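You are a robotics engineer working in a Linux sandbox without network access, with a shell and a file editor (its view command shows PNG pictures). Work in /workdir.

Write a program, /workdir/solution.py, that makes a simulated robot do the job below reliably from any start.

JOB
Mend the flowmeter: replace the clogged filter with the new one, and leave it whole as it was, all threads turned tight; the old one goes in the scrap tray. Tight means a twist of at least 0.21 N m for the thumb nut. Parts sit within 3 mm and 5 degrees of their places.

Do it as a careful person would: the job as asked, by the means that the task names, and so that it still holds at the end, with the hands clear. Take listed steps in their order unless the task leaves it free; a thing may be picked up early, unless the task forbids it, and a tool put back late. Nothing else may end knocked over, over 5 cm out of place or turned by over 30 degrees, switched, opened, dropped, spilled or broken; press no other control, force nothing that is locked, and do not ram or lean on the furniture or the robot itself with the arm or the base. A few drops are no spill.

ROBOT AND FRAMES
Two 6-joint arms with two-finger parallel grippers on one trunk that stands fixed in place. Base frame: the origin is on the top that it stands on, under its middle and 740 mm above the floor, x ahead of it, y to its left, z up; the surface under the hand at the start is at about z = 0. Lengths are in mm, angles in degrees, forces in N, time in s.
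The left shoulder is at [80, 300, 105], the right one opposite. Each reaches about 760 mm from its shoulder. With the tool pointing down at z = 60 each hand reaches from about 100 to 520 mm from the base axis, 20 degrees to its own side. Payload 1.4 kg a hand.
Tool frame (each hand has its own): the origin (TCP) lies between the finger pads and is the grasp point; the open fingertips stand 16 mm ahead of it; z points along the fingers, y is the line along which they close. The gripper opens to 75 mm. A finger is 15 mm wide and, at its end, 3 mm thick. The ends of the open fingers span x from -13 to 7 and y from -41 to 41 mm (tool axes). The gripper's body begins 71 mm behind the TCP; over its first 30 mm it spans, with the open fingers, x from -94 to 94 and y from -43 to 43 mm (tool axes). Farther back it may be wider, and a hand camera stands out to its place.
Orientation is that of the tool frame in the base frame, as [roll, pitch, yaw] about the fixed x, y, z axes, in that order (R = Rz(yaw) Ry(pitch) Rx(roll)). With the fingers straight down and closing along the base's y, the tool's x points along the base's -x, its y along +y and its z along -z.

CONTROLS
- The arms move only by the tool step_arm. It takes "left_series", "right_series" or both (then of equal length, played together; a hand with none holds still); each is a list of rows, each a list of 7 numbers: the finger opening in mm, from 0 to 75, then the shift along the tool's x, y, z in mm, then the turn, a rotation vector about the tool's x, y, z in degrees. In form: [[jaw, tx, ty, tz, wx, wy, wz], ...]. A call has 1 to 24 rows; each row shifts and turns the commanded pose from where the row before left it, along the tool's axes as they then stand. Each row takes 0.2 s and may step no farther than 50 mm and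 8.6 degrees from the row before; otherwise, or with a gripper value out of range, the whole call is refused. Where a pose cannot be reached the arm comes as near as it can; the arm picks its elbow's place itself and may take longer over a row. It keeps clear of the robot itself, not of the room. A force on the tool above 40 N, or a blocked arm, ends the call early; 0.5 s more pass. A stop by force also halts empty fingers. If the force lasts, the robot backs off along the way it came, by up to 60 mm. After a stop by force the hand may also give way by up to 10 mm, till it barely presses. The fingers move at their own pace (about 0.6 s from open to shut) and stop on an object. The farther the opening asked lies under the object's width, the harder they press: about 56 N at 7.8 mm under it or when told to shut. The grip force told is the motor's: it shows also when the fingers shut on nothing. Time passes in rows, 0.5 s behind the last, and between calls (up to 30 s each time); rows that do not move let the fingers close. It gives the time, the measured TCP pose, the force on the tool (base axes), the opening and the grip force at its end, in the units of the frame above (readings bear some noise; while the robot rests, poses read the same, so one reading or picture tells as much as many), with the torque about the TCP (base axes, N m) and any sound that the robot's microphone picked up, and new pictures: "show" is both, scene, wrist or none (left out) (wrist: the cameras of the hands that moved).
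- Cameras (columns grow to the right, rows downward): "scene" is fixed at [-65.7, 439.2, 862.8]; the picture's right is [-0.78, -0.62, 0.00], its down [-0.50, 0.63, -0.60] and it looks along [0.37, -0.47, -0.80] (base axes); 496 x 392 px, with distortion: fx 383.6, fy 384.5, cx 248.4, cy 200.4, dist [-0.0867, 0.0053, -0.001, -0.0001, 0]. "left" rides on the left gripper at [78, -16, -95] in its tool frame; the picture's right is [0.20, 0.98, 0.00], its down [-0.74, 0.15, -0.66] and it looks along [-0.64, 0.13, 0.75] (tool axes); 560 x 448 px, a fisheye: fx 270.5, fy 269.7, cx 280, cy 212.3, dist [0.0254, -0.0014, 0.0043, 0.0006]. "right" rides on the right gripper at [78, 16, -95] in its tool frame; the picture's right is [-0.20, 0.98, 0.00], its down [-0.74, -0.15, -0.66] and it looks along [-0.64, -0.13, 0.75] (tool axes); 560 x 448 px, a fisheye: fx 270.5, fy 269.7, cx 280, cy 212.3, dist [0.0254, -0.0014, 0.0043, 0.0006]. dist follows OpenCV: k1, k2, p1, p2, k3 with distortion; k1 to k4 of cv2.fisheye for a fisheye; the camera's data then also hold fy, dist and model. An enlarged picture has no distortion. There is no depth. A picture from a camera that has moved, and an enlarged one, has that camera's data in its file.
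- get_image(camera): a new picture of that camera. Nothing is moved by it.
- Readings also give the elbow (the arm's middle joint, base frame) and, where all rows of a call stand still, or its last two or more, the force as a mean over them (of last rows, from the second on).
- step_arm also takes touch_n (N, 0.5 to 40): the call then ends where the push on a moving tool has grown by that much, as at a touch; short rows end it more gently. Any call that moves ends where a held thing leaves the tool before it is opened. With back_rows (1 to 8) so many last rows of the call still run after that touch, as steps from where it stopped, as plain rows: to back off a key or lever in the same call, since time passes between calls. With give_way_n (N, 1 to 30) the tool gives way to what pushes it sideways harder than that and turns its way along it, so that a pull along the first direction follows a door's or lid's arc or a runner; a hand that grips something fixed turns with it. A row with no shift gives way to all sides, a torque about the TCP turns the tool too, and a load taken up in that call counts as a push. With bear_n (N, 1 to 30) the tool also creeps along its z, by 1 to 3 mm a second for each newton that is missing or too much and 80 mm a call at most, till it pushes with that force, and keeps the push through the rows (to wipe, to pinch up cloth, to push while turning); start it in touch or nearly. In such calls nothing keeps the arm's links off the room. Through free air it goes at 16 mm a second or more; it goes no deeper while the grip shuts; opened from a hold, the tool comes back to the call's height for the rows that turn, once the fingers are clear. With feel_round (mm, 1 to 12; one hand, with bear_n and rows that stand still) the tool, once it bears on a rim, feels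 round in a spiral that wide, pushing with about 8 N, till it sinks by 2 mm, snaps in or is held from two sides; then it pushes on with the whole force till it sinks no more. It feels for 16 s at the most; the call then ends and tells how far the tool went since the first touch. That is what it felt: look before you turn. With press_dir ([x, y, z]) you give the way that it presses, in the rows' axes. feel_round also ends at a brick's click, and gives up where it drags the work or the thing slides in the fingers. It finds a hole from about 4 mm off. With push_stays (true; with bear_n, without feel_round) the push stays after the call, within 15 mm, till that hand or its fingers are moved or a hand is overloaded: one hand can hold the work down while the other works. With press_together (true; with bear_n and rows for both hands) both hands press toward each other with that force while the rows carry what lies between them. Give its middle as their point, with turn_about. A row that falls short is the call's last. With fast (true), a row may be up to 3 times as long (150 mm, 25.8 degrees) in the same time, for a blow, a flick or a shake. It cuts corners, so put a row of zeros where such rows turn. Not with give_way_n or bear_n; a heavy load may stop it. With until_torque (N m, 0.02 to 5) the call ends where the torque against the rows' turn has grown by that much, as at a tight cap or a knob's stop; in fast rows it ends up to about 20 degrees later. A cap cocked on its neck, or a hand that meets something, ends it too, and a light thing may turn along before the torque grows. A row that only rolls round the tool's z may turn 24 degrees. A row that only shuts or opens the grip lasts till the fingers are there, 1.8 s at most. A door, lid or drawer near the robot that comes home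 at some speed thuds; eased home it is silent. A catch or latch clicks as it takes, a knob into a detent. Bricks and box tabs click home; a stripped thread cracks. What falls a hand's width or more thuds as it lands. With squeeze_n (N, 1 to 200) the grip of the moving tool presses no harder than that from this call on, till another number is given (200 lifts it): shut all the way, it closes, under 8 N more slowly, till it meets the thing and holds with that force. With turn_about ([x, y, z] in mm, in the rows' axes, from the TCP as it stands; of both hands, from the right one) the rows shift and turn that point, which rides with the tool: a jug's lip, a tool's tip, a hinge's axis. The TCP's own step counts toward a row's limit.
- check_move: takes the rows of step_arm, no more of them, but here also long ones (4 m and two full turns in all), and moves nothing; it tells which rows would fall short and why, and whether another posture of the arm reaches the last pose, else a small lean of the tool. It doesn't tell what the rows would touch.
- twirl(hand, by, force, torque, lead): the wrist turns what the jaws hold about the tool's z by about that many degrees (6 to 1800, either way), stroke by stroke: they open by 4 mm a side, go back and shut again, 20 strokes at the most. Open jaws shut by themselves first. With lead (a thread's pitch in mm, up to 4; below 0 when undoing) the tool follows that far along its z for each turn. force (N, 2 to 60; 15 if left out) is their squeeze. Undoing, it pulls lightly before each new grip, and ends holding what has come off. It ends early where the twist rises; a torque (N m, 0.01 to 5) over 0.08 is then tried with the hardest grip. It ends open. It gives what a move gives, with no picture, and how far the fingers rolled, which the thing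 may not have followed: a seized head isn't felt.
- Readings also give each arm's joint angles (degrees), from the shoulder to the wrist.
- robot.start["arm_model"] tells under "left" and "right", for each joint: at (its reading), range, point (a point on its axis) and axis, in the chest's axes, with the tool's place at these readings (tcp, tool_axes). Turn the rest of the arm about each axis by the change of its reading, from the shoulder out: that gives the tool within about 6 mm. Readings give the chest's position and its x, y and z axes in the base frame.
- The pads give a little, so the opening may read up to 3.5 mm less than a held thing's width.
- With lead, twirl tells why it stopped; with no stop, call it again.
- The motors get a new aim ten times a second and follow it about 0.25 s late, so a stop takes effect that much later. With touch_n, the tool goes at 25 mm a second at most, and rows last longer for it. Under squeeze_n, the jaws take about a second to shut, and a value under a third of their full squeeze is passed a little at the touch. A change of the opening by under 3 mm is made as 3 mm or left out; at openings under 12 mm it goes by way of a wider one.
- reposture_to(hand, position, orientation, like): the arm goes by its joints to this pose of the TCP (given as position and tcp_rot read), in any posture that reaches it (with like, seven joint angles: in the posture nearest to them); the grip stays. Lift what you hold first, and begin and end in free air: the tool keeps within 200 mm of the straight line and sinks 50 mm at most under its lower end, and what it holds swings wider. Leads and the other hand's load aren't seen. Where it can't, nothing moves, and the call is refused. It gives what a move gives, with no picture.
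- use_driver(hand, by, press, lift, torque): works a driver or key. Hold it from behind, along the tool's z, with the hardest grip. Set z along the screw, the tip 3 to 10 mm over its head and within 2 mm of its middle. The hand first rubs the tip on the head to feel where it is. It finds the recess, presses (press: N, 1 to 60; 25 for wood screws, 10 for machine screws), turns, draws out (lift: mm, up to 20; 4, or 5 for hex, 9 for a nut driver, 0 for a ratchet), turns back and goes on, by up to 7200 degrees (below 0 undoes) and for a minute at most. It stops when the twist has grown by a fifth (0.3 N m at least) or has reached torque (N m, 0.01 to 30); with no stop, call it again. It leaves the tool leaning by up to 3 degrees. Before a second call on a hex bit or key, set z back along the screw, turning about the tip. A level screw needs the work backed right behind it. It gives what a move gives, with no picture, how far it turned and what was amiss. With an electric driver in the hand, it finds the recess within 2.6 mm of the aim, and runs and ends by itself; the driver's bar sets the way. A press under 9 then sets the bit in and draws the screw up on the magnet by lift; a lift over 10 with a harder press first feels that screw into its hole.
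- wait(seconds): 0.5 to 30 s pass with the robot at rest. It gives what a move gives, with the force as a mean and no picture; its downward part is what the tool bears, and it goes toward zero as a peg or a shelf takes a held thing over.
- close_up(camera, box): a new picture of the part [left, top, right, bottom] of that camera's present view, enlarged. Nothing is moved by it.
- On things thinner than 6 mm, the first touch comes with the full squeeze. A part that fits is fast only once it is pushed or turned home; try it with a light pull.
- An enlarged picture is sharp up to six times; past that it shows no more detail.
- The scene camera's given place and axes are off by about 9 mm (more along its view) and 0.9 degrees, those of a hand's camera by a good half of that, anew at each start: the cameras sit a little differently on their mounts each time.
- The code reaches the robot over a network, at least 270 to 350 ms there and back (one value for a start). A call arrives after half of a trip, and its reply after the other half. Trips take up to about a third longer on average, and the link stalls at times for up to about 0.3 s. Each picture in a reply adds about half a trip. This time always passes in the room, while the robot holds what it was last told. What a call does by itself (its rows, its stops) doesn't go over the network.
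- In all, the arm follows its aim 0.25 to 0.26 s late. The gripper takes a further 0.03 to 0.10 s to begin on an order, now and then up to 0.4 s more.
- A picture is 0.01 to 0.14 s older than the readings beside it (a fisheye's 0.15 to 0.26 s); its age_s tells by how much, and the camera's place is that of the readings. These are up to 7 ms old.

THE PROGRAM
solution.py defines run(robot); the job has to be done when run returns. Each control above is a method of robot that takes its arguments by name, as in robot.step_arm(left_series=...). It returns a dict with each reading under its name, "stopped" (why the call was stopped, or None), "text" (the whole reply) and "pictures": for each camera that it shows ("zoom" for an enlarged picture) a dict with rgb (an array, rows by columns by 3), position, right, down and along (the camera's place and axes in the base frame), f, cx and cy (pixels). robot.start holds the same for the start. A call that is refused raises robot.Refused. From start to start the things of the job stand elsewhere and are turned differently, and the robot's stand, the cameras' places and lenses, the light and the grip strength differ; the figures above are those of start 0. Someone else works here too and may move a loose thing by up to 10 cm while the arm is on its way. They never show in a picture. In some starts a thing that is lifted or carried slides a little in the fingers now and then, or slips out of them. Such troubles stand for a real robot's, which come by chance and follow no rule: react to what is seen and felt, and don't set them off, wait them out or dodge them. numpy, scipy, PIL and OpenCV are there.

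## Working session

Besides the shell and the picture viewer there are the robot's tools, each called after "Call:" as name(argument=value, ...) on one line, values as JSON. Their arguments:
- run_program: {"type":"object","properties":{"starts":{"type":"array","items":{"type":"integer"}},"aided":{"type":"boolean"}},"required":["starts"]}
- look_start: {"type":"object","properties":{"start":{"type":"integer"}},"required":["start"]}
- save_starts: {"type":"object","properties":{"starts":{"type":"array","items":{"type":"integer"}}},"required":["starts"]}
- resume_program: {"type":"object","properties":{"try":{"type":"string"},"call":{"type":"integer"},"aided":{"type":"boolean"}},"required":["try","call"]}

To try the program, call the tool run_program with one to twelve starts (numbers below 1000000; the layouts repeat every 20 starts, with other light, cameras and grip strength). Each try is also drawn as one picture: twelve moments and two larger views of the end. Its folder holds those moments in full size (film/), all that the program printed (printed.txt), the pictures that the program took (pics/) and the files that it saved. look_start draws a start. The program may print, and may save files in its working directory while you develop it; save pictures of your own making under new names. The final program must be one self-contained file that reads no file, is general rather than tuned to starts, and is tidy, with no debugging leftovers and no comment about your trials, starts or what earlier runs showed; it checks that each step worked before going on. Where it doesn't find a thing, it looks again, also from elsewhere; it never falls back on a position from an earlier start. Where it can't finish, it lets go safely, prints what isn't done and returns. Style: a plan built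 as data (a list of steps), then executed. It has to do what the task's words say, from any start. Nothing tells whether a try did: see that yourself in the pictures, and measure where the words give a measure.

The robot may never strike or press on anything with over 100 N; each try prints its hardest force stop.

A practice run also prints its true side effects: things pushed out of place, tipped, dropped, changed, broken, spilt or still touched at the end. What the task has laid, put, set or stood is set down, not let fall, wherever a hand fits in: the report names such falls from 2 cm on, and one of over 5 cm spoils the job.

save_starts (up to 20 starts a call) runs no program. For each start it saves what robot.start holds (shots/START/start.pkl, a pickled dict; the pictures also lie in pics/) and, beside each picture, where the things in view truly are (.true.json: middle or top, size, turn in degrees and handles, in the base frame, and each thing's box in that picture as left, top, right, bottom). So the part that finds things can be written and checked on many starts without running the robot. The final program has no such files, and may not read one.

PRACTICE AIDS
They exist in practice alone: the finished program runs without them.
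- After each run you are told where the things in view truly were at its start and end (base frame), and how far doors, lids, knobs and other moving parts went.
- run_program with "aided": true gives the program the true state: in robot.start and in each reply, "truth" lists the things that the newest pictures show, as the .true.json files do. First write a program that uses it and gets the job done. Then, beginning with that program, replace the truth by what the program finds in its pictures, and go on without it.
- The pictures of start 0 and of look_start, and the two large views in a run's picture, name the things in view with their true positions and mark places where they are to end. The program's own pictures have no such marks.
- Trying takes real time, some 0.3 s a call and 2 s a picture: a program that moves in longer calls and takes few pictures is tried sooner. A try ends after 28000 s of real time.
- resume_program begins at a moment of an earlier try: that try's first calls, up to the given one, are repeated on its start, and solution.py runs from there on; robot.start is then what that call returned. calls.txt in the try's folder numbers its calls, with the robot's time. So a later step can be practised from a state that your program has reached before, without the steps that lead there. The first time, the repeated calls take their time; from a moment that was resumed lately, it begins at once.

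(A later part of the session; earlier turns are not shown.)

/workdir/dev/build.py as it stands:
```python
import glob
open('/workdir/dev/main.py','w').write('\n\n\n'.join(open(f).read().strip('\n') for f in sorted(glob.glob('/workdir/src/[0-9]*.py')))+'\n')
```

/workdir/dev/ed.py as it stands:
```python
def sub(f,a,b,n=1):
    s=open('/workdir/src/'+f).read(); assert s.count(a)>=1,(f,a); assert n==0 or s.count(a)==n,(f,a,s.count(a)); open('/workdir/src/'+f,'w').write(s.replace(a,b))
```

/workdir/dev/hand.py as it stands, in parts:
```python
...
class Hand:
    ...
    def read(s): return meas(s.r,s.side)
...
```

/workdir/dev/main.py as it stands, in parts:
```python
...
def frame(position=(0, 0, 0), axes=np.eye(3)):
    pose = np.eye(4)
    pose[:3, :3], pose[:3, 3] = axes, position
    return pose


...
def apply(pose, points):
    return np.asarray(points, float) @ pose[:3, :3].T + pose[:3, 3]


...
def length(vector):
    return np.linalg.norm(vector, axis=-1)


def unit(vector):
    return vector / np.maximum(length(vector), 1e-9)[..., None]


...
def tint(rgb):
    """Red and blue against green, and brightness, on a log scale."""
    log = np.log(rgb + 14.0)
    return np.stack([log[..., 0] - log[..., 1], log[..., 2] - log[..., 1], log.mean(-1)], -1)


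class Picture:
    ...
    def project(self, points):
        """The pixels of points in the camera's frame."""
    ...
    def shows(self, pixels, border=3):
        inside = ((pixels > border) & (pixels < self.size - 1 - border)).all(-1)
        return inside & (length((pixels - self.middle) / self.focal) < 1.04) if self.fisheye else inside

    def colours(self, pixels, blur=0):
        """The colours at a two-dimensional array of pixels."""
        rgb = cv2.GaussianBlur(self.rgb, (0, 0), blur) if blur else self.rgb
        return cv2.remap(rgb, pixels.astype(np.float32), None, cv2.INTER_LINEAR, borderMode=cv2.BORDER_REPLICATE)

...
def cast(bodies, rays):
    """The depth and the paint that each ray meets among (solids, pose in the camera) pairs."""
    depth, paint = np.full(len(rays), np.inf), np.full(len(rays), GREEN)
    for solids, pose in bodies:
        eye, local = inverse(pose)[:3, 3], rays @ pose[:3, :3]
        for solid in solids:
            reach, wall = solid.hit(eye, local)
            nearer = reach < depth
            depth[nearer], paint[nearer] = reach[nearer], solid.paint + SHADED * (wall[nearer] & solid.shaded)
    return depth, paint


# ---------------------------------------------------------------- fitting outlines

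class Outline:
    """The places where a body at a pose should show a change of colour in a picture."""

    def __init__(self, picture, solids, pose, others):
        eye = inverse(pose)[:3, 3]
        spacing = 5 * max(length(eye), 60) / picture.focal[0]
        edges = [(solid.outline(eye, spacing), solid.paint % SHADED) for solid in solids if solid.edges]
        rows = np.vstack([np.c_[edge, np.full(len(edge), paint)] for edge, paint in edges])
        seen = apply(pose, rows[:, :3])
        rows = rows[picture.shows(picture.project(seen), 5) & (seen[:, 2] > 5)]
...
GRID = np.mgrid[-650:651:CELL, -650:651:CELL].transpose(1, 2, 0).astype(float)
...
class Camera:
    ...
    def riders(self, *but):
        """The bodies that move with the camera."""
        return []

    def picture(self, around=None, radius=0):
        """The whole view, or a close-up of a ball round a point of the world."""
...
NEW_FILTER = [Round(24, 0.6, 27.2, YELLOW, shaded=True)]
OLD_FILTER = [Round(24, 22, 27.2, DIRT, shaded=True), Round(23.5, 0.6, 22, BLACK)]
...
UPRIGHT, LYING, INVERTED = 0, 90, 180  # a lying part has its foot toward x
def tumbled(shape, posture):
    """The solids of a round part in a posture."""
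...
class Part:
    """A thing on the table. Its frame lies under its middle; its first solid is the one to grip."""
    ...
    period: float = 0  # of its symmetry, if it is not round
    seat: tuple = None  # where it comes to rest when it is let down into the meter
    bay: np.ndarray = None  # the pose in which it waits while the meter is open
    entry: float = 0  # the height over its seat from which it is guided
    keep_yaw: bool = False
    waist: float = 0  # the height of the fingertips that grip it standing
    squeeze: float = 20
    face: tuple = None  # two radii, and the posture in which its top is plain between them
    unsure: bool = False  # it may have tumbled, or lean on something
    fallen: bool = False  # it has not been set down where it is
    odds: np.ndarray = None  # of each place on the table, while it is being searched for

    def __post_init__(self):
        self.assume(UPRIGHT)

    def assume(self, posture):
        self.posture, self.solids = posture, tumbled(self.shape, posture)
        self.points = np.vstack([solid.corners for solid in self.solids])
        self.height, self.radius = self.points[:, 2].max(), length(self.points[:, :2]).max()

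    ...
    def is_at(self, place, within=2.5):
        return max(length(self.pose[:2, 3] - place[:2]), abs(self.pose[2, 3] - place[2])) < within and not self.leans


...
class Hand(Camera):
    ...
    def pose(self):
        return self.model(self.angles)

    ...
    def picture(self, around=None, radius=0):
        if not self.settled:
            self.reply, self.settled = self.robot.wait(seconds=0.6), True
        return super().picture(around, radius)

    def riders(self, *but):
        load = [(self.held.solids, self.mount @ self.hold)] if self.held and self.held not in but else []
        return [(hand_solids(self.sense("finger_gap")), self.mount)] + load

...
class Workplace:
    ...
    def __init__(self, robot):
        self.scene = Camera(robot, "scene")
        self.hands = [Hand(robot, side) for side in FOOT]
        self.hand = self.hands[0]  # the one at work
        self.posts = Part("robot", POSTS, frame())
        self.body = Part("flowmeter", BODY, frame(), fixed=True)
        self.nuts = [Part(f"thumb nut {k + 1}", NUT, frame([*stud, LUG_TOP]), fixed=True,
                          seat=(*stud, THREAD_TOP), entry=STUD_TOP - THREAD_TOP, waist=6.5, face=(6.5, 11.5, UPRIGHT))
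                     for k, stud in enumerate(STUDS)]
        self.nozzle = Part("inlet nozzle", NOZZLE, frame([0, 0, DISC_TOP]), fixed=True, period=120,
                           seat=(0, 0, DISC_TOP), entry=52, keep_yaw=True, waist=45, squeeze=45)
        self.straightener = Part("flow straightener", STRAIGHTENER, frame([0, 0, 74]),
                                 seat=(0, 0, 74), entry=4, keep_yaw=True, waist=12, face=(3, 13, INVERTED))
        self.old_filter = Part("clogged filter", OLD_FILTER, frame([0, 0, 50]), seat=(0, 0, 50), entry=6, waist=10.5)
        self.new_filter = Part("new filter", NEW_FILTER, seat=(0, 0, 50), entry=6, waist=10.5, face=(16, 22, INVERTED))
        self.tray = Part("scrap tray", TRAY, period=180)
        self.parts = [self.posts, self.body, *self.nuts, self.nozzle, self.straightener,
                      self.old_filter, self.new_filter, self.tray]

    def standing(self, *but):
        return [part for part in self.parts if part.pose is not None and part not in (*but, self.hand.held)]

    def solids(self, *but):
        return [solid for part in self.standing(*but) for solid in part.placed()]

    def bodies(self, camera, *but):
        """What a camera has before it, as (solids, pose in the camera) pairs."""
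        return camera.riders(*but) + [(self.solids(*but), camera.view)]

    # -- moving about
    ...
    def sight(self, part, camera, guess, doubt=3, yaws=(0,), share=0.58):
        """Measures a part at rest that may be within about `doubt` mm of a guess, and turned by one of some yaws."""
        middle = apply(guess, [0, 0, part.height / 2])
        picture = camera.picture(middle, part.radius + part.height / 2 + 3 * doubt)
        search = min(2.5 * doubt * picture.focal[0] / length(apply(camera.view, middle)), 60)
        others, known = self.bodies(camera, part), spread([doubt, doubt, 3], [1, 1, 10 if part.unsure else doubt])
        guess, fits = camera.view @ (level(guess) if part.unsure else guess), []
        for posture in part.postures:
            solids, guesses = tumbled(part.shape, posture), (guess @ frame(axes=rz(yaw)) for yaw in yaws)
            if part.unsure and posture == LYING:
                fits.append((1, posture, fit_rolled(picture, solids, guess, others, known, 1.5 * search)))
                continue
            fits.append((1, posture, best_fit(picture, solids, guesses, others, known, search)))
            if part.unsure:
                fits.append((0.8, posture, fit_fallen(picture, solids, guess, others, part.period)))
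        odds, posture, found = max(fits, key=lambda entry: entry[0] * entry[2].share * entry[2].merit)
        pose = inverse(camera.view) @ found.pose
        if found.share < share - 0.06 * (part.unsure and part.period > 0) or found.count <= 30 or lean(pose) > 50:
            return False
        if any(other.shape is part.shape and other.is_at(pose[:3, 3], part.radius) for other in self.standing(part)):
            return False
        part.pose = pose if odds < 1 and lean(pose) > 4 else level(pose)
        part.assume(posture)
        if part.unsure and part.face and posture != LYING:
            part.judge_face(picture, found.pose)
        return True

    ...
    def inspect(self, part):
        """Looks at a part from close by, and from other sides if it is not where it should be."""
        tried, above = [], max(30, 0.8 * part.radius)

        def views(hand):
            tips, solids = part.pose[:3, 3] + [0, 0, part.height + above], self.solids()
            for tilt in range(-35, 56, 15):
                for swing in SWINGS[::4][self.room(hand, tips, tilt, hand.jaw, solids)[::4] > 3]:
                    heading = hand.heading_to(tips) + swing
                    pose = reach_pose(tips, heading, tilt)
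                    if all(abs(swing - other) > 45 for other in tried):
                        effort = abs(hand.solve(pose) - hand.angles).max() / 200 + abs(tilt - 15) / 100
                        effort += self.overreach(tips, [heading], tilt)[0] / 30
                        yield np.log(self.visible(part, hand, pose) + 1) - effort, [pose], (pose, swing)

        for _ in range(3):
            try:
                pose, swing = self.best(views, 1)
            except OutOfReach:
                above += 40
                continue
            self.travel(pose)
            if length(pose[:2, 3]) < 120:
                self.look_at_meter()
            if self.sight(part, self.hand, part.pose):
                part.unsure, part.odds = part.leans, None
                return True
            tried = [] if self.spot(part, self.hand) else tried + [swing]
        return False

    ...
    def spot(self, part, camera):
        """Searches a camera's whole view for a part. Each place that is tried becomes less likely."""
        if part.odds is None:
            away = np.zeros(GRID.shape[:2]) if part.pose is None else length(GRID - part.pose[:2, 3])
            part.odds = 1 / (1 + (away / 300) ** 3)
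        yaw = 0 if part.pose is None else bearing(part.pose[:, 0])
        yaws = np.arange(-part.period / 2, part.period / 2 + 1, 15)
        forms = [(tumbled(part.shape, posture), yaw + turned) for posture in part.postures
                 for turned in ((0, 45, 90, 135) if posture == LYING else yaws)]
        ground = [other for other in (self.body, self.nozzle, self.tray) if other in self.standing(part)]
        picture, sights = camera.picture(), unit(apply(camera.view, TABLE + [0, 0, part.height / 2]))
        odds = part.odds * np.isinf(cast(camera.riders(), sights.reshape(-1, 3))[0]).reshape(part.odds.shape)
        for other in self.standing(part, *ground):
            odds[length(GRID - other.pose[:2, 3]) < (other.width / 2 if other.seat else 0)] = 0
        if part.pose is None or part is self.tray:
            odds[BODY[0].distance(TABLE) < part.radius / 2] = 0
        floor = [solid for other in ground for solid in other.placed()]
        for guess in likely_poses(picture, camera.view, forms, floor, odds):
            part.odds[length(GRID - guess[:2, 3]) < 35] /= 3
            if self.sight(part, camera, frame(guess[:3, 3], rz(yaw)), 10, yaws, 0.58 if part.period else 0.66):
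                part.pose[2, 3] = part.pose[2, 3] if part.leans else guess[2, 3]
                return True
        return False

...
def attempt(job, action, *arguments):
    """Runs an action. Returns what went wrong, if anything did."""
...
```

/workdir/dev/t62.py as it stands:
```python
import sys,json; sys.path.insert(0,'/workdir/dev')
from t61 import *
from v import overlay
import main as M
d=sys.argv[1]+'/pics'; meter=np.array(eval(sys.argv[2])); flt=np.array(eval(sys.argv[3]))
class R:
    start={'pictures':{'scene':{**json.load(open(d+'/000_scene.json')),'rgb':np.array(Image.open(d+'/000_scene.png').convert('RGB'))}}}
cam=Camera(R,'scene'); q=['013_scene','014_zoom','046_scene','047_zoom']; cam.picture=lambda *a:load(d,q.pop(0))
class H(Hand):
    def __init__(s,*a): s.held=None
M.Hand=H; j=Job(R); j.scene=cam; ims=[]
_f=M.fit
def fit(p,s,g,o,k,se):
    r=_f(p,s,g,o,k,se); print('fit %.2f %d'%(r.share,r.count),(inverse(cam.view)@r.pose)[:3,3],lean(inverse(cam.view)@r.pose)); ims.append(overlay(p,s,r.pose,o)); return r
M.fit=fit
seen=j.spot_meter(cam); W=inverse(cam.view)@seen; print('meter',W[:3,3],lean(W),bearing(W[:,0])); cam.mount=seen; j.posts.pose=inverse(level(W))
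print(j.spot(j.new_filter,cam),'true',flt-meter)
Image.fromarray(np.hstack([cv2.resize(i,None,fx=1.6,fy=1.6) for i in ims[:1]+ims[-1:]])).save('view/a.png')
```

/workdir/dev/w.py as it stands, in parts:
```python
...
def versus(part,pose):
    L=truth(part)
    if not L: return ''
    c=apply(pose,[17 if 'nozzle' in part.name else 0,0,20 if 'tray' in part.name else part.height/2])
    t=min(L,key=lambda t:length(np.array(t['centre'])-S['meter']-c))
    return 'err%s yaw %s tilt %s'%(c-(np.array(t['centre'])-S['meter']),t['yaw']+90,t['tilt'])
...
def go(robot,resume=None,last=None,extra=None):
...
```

View /workdir/view/a.png

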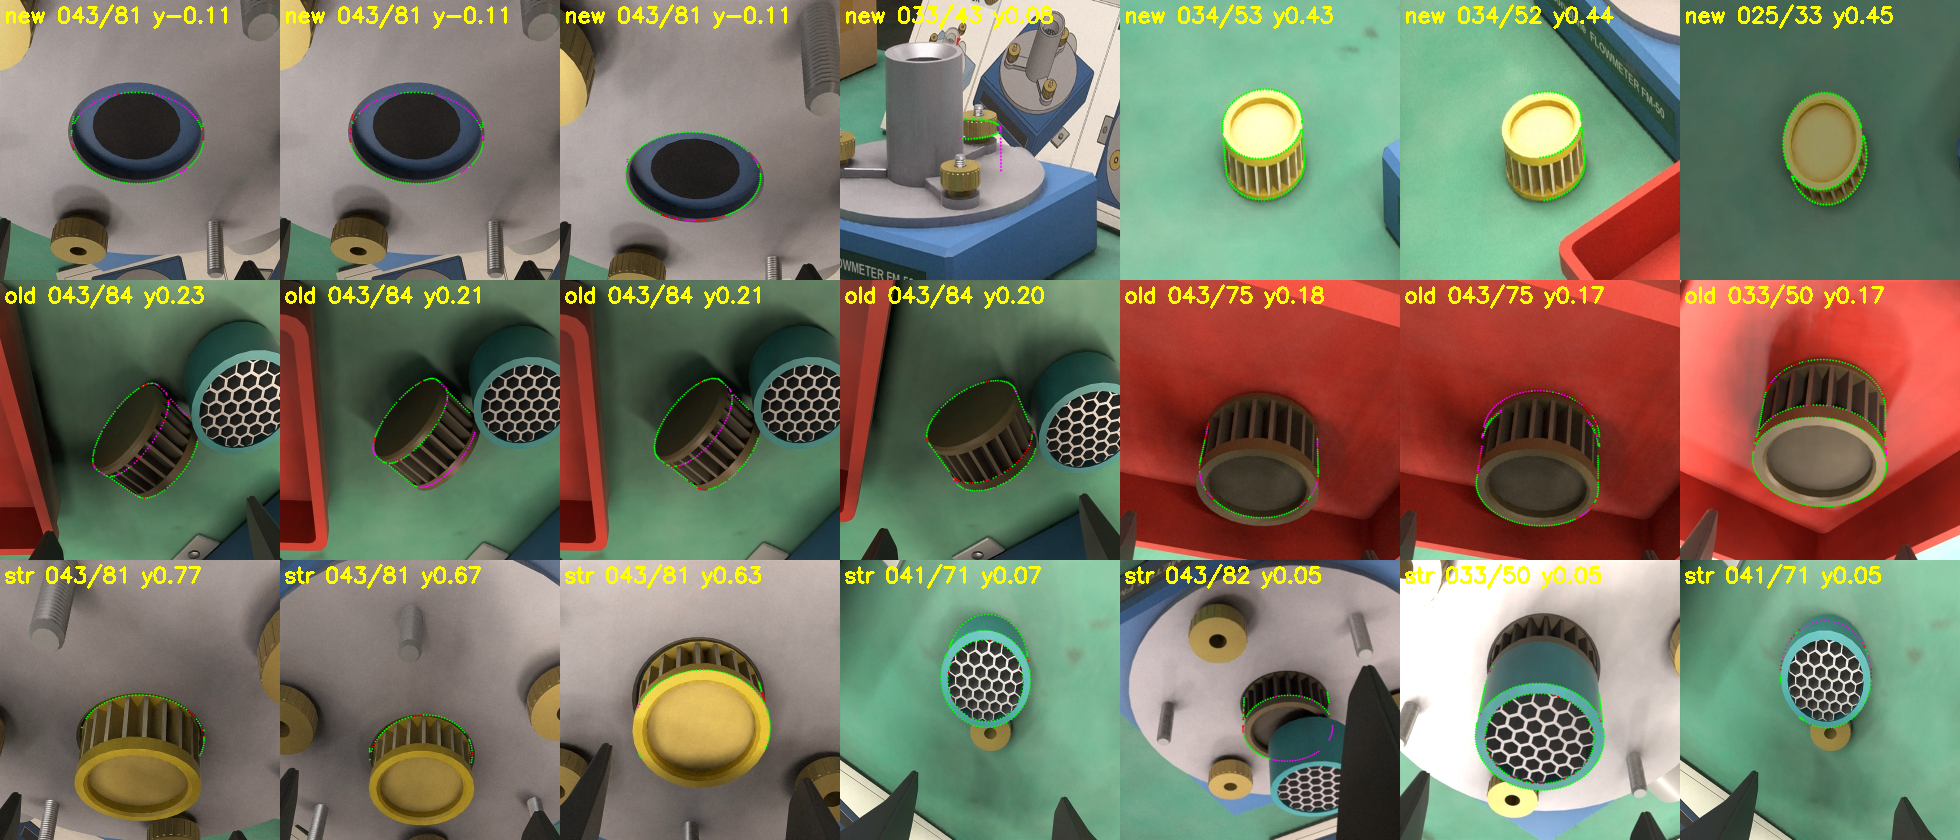

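```bash
cd /workdir/dev && grep -n "odds" ../src/*.py | cut -c1-150; ls ../src; cat ed.py; python3 - <<'EOF'
from ed import sub
import glob,os
def where(t): 
    f=[os.path.basename(f) for f in glob.glob('../src/*.py') if t in open(f).read()]; assert len(f)==1,(t,f); return f[0]
def rep(a,b): sub(where(a),a,b)
rep('''    return depth, paint


''','''    return depth, paint


def looks_yellow(picture, solids, pose, others):
    """Whether most of what shows of a body at a pose in the camera is yellow, be it in glare or in shade."""
    corners = np.vstack([solid.corners for solid in solids])
    rays = unit(apply(pose, np.linspace(corners.mean(0), corners, 6)[1:-1].reshape(-1, 3)))
    pixels = picture.project(rays)
    shown = picture.shows(pixels) & (cast([(solids, pose)], rays)[0] < cast(others, rays)[0])
    red, blue, light = tint(picture.colours(pixels[None]))[0, shown].T
    return np.sum(0.15 * light - blue - abs(red) / 2 > 1) > 0.4 * shown.sum()


''')
rep('''    odds: np.ndarray = None  # of each place on the table, while it is being searched for
''','''    doubts: dict = None  # while it is searched for: how unlikely each camera holds each place on the table
''')
rep('''        return camera.riders(*but) + [(self.solids(*but), camera.view)]
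''','''        if camera is self.scene:
            but += (self.posts,)  # they are modelled too stout to tell what they hide from afar
        return camera.riders(*but) + [(self.solids(*but), camera.view)]
''')
rep('''        if any(other.shape is part.shape and other.is_at(pose[:3, 3], part.radius) for other in self.standing(part)):
            return False
''','''        alike = [other for other in self.standing(part) if part.seat and other.seat and other.width == part.width]
        yellow = looks_yellow(picture, tumbled(part.shape, posture), found.pose, others)
        if any(other.is_at(pose[:3, 3], 14) for other in alike) or part.yellow not in (None, yellow):
            return False
''')
rep('''    unsure: bool = False  # it may have tumbled''','''    yellow: bool = None  # tells it from other parts of its size
    unsure: bool = False  # it may have tumbled''')
rep('''                                 seat=(0, 0, 74), entry=4, keep_yaw=True, waist=12, face=(3, 13, INVERTED))
        self.old_filter = Part("clogged filter", OLD_FILTER, frame([0, 0, 50]), seat=(0, 0, 50), entry=6, waist=10.5)
        self.new_filter = Part("new filter", NEW_FILTER, seat=(0, 0, 50), entry=6, waist=10.5, face=(16, 22, INVERTED))
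''','''                                 seat=(0, 0, 74), entry=4, keep_yaw=True, waist=12, face=(3, 13, INVERTED))
        self.old_filter = Part("clogged filter", OLD_FILTER, frame([0, 0, 50]), yellow=False,
                               seat=(0, 0, 50), entry=6, waist=10.5)
        self.new_filter = Part("new filter", NEW_FILTER, yellow=True,
                               seat=(0, 0, 50), entry=6, waist=10.5, face=(16, 22, INVERTED))
''')
rep('''STRAIGHTENER, frame([0, 0, 74]),
''','''STRAIGHTENER, frame([0, 0, 74]), yellow=False,
''')
rep('part.unsure, part.odds = part.leans, None','part.unsure, part.doubts = part.leans, None')
rep('''Each place that is tried becomes less likely."""
        if part.odds is None:
''','''Each place that it tries becomes less likely to it."""
        if part.doubts is None:
''')
rep('''            part.odds = 1 / (1 + (away / 300) ** 3)
''','''            part.doubts = {searcher: 1 + (away / 300) ** 3 for searcher in (self.scene, *self.hands)}
''')
rep('''        odds = part.odds * np.isinf(cast(camera.riders(), sights.reshape(-1, 3))[0]).reshape(part.odds.shape)
''','''        odds = np.isinf(cast(camera.riders(), sights.reshape(-1, 3))[0]).reshape(GRID.shape[:2]) / part.doubts[camera]
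''')
rep('''            part.odds[length(GRID - guess[:2, 3]) < 35] /= 3
''','''            part.doubts[camera][length(GRID - guess[:2, 3]) < 35] += 2
''')
EOF
cd .. && python3 dev/build.py && awk 'length>120' dev/main.py; diff dev/sol_049_standalone.py dev/main.py; python3 dev/t62.py runs/050_start334 310,250 269,446 | tail -2; sed -n 1,80p dev/mock.py
```

```text
../src/2_vision.py:323:def likely_poses(picture, view, forms, ground=(), odds=1):
../src/2_vision.py:346:    best = odds * best * (best == maximum_filter(best, reach))
../src/3_models.py:90:    odds: np.ndarray = None  # of each place on the table, while it is being searched for
../src/5_place.py:198:        odds, posture, found = max(fits, key=lambda entry: entry[0] * entry[2].share * entry[2].merit)
../src/5_place.py:204:        part.pose = pose if odds < 1 and lean(pose) > 4 else level(pose)
../src/5_place.py:256:                part.unsure, part.odds = part.leans, None
../src/5_place.py:276:        if part.odds is None:
../src/5_place.py:278:            part.odds = 1 / (1 + (away / 300) ** 3)
../src/5_place.py:285:        odds = part.odds * np.isinf(cast(camera.riders(), sights.reshape(-1, 3))[0]).reshape(part.odds.shape)
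../src/5_place.py:287:            odds[length(GRID - other.pose[:2, 3]) < (other.width / 2 if other.seat else 0)] = 0
../src/5_place.py:289:            odds[BODY[0].distance(TABLE) < part.radius / 2] = 0
../src/5_place.py:291:        for guess in likely_poses(picture, camera.view, forms, floor, odds):
../src/5_place.py:292:            part.odds[length(GRID - guess[:2, 3]) < 35] /= 3
1_geometry.py
2_vision.py
3_models.py
4_hand.py
5_place.py
6_job.py
7_plan.py
def sub(f,a,b,n=1):
    s=open('/workdir/src/'+f).read(); assert s.count(a)>=1,(f,a); assert n==0 or s.count(a)==n,(f,a,s.count(a)); open('/workdir/src/'+f,'w').write(s.replace(a,b))
344a345,354
> def looks_yellow(picture, solids, pose, others):
>     """Whether most of what shows of a body at a pose in the camera is yellow, be it in glare or in shade."""
>     corners = np.vstack([solid.corners for solid in solids])
>     rays = unit(apply(pose, np.linspace(corners.mean(0), corners, 6)[1:-1].reshape(-1, 3)))
>     pixels = picture.project(rays)
>     shown = picture.shows(pixels) & (cast([(solids, pose)], rays)[0] < cast(others, rays)[0])
>     red, blue, light = tint(picture.colours(pixels[None]))[0, shown].T
>     return np.sum(0.15 * light - blue - abs(red) / 2 > 1) > 0.4 * shown.sum()
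> 
> 
641a652
>     yellow: bool = None  # tells it from other parts of its size
644c655
<     odds: np.ndarray = None  # of each place on the table, while it is being searched for
---
>     doubts: dict = None  # while it is searched for: how unlikely each camera holds each place on the table
981c992
<         self.straightener = Part("flow straightener", STRAIGHTENER, frame([0, 0, 74]),
---
>         self.straightener = Part("flow straightener", STRAIGHTENER, frame([0, 0, 74]), yellow=False,
983,984c994,997
<         self.old_filter = Part("clogged filter", OLD_FILTER, frame([0, 0, 50]), seat=(0, 0, 50), entry=6, waist=10.5)
<         self.new_filter = Part("new filter", NEW_FILTER, seat=(0, 0, 50), entry=6, waist=10.5, face=(16, 22, INVERTED))
---
>         self.old_filter = Part("clogged filter", OLD_FILTER, frame([0, 0, 50]), yellow=False,
>                                seat=(0, 0, 50), entry=6, waist=10.5)
>         self.new_filter = Part("new filter", NEW_FILTER, yellow=True,
>                                seat=(0, 0, 50), entry=6, waist=10.5, face=(16, 22, INVERTED))
996a1010,1011
>         if camera is self.scene:
>             but += (self.posts,)  # they are modelled too stout to tell what they hide from afar
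1159c1174,1176
<         if any(other.shape is part.shape and other.is_at(pose[:3, 3], part.radius) for other in self.standing(part)):
---
>         alike = [other for other in self.standing(part) if part.seat and other.seat and other.width == part.width]
>         yellow = looks_yellow(picture, tumbled(part.shape, posture), found.pose, others)
>         if any(other.is_at(pose[:3, 3], 14) for other in alike) or part.yellow not in (None, yellow):
1213c1230
<                 part.unsure, part.odds = part.leans, None
---
>                 part.unsure, part.doubts = part.leans, None
1232,1233c1249,1250
<         """Searches a camera's whole view for a part. Each place that is tried becomes less likely."""
<         if part.odds is None:
---
>         """Searches a camera's whole view for a part. Each place that it tries becomes less likely to it."""
>         if part.doubts is None:
1235c1252
<             part.odds = 1 / (1 + (away / 300) ** 3)
---
>             part.doubts = {searcher: 1 + (away / 300) ** 3 for searcher in (self.scene, *self.hands)}
1242c1259
<         odds = part.odds * np.isinf(cast(camera.riders(), sights.reshape(-1, 3))[0]).reshape(part.odds.shape)
---
>         odds = np.isinf(cast(camera.riders(), sights.reshape(-1, 3))[0]).reshape(GRID.shape[:2]) / part.doubts[camera]
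1249c1266
<             part.odds[length(GRID - guess[:2, 3]) < 35] /= 3
---
>             part.doubts[camera][length(GRID - guess[:2, 3]) < 35] += 2
fit 1.00 135 [-39.39 198.28  -1.86] 0.051505618424717826
True true [-41 196]
# kinematic mock: python3 dev/mock.py layouts seed  (seed>0: loose things get moved)
import os; os.environ['OMP_NUM_THREADS']=os.environ['OPENBLAS_NUM_THREADS']='1'
import traceback,sys,pickle,json,glob,time; sys.path.insert(0,'/workdir/dev')
import main as M
from main import *
cv2.setNumThreads(1); np.set_printoptions(precision=0,suppress=True,linewidth=200)
class Ref(Exception): pass
class Robot:
    Refused=Ref
    def __init__(s,n):
        s.start=pickle.load(open(f'/workdir/shots/{n}/start.pkl','rb')); s.r=dict(s.start); s.t=0; s.worst={}; s.job=None; s.step=''
        s.T={k:frame(s.r[k+'_position'],Rotation.from_euler('xyz',s.r[k+'_tcp_rot'],True).as_matrix()) for k in FOOT}
        s.things={}
        for f in glob.glob(f'/workdir/shots/{n}/pics/*.true.json'):
            d=json.load(open(f)); s.things.update({t['name']:t for t in (d if isinstance(d,list) else d['things'])})
        s.meter=((np.array(s.things['inlet nozzle']['centre'])-[17,0,93])/10).round()*10
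        s.tall={}
        for k in ('leaflet','carton','calculator','notebook'):
            if k in s.things:
                t=s.things[k]; a,b,c=np.array(t['size'])/2
                P=box((-a,a),(-b,b),[0])+(box((-a,a),(30,40),[2*c]) if k=='leaflet' else box((-a,a),(-b,b),[2*c]))
                s.tall[k]=Block(P,UNKNOWN).moved(frame([*(t['centre']-s.meter)[:2],0],rz(t['yaw'])))
    def note(s,k,v):
        if v<s.worst.get(k,(1e9,))[0]: s.worst[k]=(round(v),s.step,'/'.join(f.name for f in traceback.extract_stack() if f.name in 'inspect take put take_stance spin tighten hover use'.split()))
    def step_arm(s,**kw):
        k='left' if 'left_series' in kw else 'right'; s.r=dict(s.r,text='',stopped=None); j=s.job; h=j.hands[k!='left']
        for row in kw[k+'_series']:
            f=3 if kw.get('fast') else 1
            if length(np.array(row[1:4]))>50*f or length(np.array(row[4:]))>8.6*f: raise Ref(f'row too long {row}')
            s.T[k]=s.T[k]@frame(row[1:4],turn(np.radians(row[4:]))); s.t+=.2
            q=backward(frame(-FOOT[k])@s.T[k]); s.note('limit',min(*(q-JOINT_LOW),*(JOINT_HIGH-q)))
            cam=rz(-q[0])@apply(forward(q),HAND_CAMERA); tip=apply(forward(q),FINGERTIPS)
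            s.note('self',min(length(cam-[0,0,min(cam[2],-30)])-112,length(tip[:2])-160+.5*(tip[2]+105)))
            if j.truth:
                P=frame(-s.meter)@s.T[k]; pts=apply(P,hand_points(row[0]))
                if h.held: pts=np.vstack([pts,apply(P@h.hold,h.held.points)])
                A=rz(q[0]); p=FOOT[k]-s.meter+A[:,0]*20; J=[p]
                for a,l in zip(q[1:4],([0,0,UPPER_ARM],FOREARM,[0,0,WRIST])): A=A@ry(a); p=p+A@l; J.append(p)
                J.append(apply(P,[-44,0,-90])); arm=np.vstack([np.linspace(a,b,8) for a,b in zip(J,J[1:])])
                for n,b in s.tall.items(): s.note(n[:4],b.distance(pts).min()); s.note(n[:4]+'A',b.distance(arm).min()-40)
                s.note('pole',length(arm[:,:2]+s.meter[:2]).min()-65)
        gap=row[0]
        if h.held: gap=h.held.width-1.5
        elif gap<19: gap=min(j.parts[2:-1],key=lambda p:length(j.truth[p][:3,3]+[0,0,p.grip_height]-apply(h.pose,FINGERTIPS))).width-1.5
        s.t+=1; s.r.update({k+'_finger_gap':gap,k+'_position':s.T[k][:3,3],k+'_tcp_rot':Rotation.from_matrix(s.T[k][:3,:3]).as_euler('xyz',True),k+'_torque':[0,0,.6*(row[0]==0)]}); return s.r
    def wait(s,**kw): return s.r
    def check_move(s,**kw): return dict(text='')
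    def reposture_to(s,**kw): return s.r
class FakePic:
    def __init__(s,j): s.j=j
    def hues(s,p):
        j=s.j; S=[x.moved(j.truth[q]) for q in j.truth for x in q.solids]+list(j.rb.tall.values())
        W=TABLE+j.rb.meter
        return np.where((np.min([x.distance(TABLE) for x in S],0)>0)&(W[...,0]>-30)&(abs(W[...,1])<680),GREEN,METAL)
class J(Job):
    truth=None
    def look_at_meter(s): return True
    def check_hold(s): return True
    def find_meter(s):
        rb=s.rb; m=frame(rb.meter); s.scene.mount=s.scene.mount@m; s.posts.pose=inverse(m)
        for h in s.hands: h.anchor=inverse(m)@h.anchor
        s.truth={p:p.pose.copy() for p in s.parts if p.pose is not None}
        for p in (s.new_filter,s.tray): t=rb.things[p.name]; s.truth[p]=frame([*(t['centre']-rb.meter)[:2],0],rz(t['yaw']))
        return True
    def seen(s,part,camera):
        v=camera.view; return len(Outline(camera.lens,part.solids,v@s.truth[part],s.bodies(camera,part)).points)
    def sight(s,part,camera,guess,doubt=3,yaws=0,share=0):
        if length(guess[:3,3]-s.truth[part][:3,3])<9 and s.seen(part,camera)>14: part.pose=s.truth[part].copy(); return True
        return False
    def spot(s,part,camera):
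        if camera is s.scene or s.seen(part,camera)>14: part.pose=s.truth[part].copy(); return True
    def press_down(s,pose,h,near): s.hand.slide(pose); return 0
    def let_go(s,part): s.truth[part]=part.pose.copy(); Job.let_go(s,part)
    def spin(s,nut,st,turns,sq): Job.spin(s,nut,st,.1,sq); nut.pose[2,3]=70 if sq>40 else 62; s.rb.note('stroke',abs(st[1]-st[2]))
    def free_spot(s,p,*a): r=Job.free_spot(s,p,*a); s.log.append('%s@%s'%(p.name[-6:],r[:2,3]+s.rb.meter[:2])); return r
    def take(s,p,*a): r=Job.take(s,p,*a); s.log.append(s.hand.side[0].upper()); return r
Hand.calibrate_mount=lambda h:True
def shove(j,p,rng):
    for _ in range(50):
        P=frame([*polar(rng.uniform(50,100),rng.uniform(0,360)),0])@j.truth[p]@frame(axes=rz(rng.uniform(-20,20))); P[2,3]=0
```

```bash
cd /workdir && cp dev/main.py dev/sol_051_standalone.py && cat > solution.py <<'EOF'
import sys; sys.path.insert(0,'/workdir/dev')
from w import *
def extra(job):
    for p in (job.new_filter,job.tray):
        first=p.pose[:3,3].copy(); t=S['t']
        ok=attempt(job,job.locate,p) is None
        print(p.name,ok,'first off by %.0f'%length(first-p.pose[:3,3]),'in %.0f s'%(S['t']-t),versus(p,p.pose))
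def run(robot): go(robot,last=5,extra=extra)
EOF
P=runs/050_start329/pics; grep -c . runs/050_start329/calls.txt
```

```text
943
```

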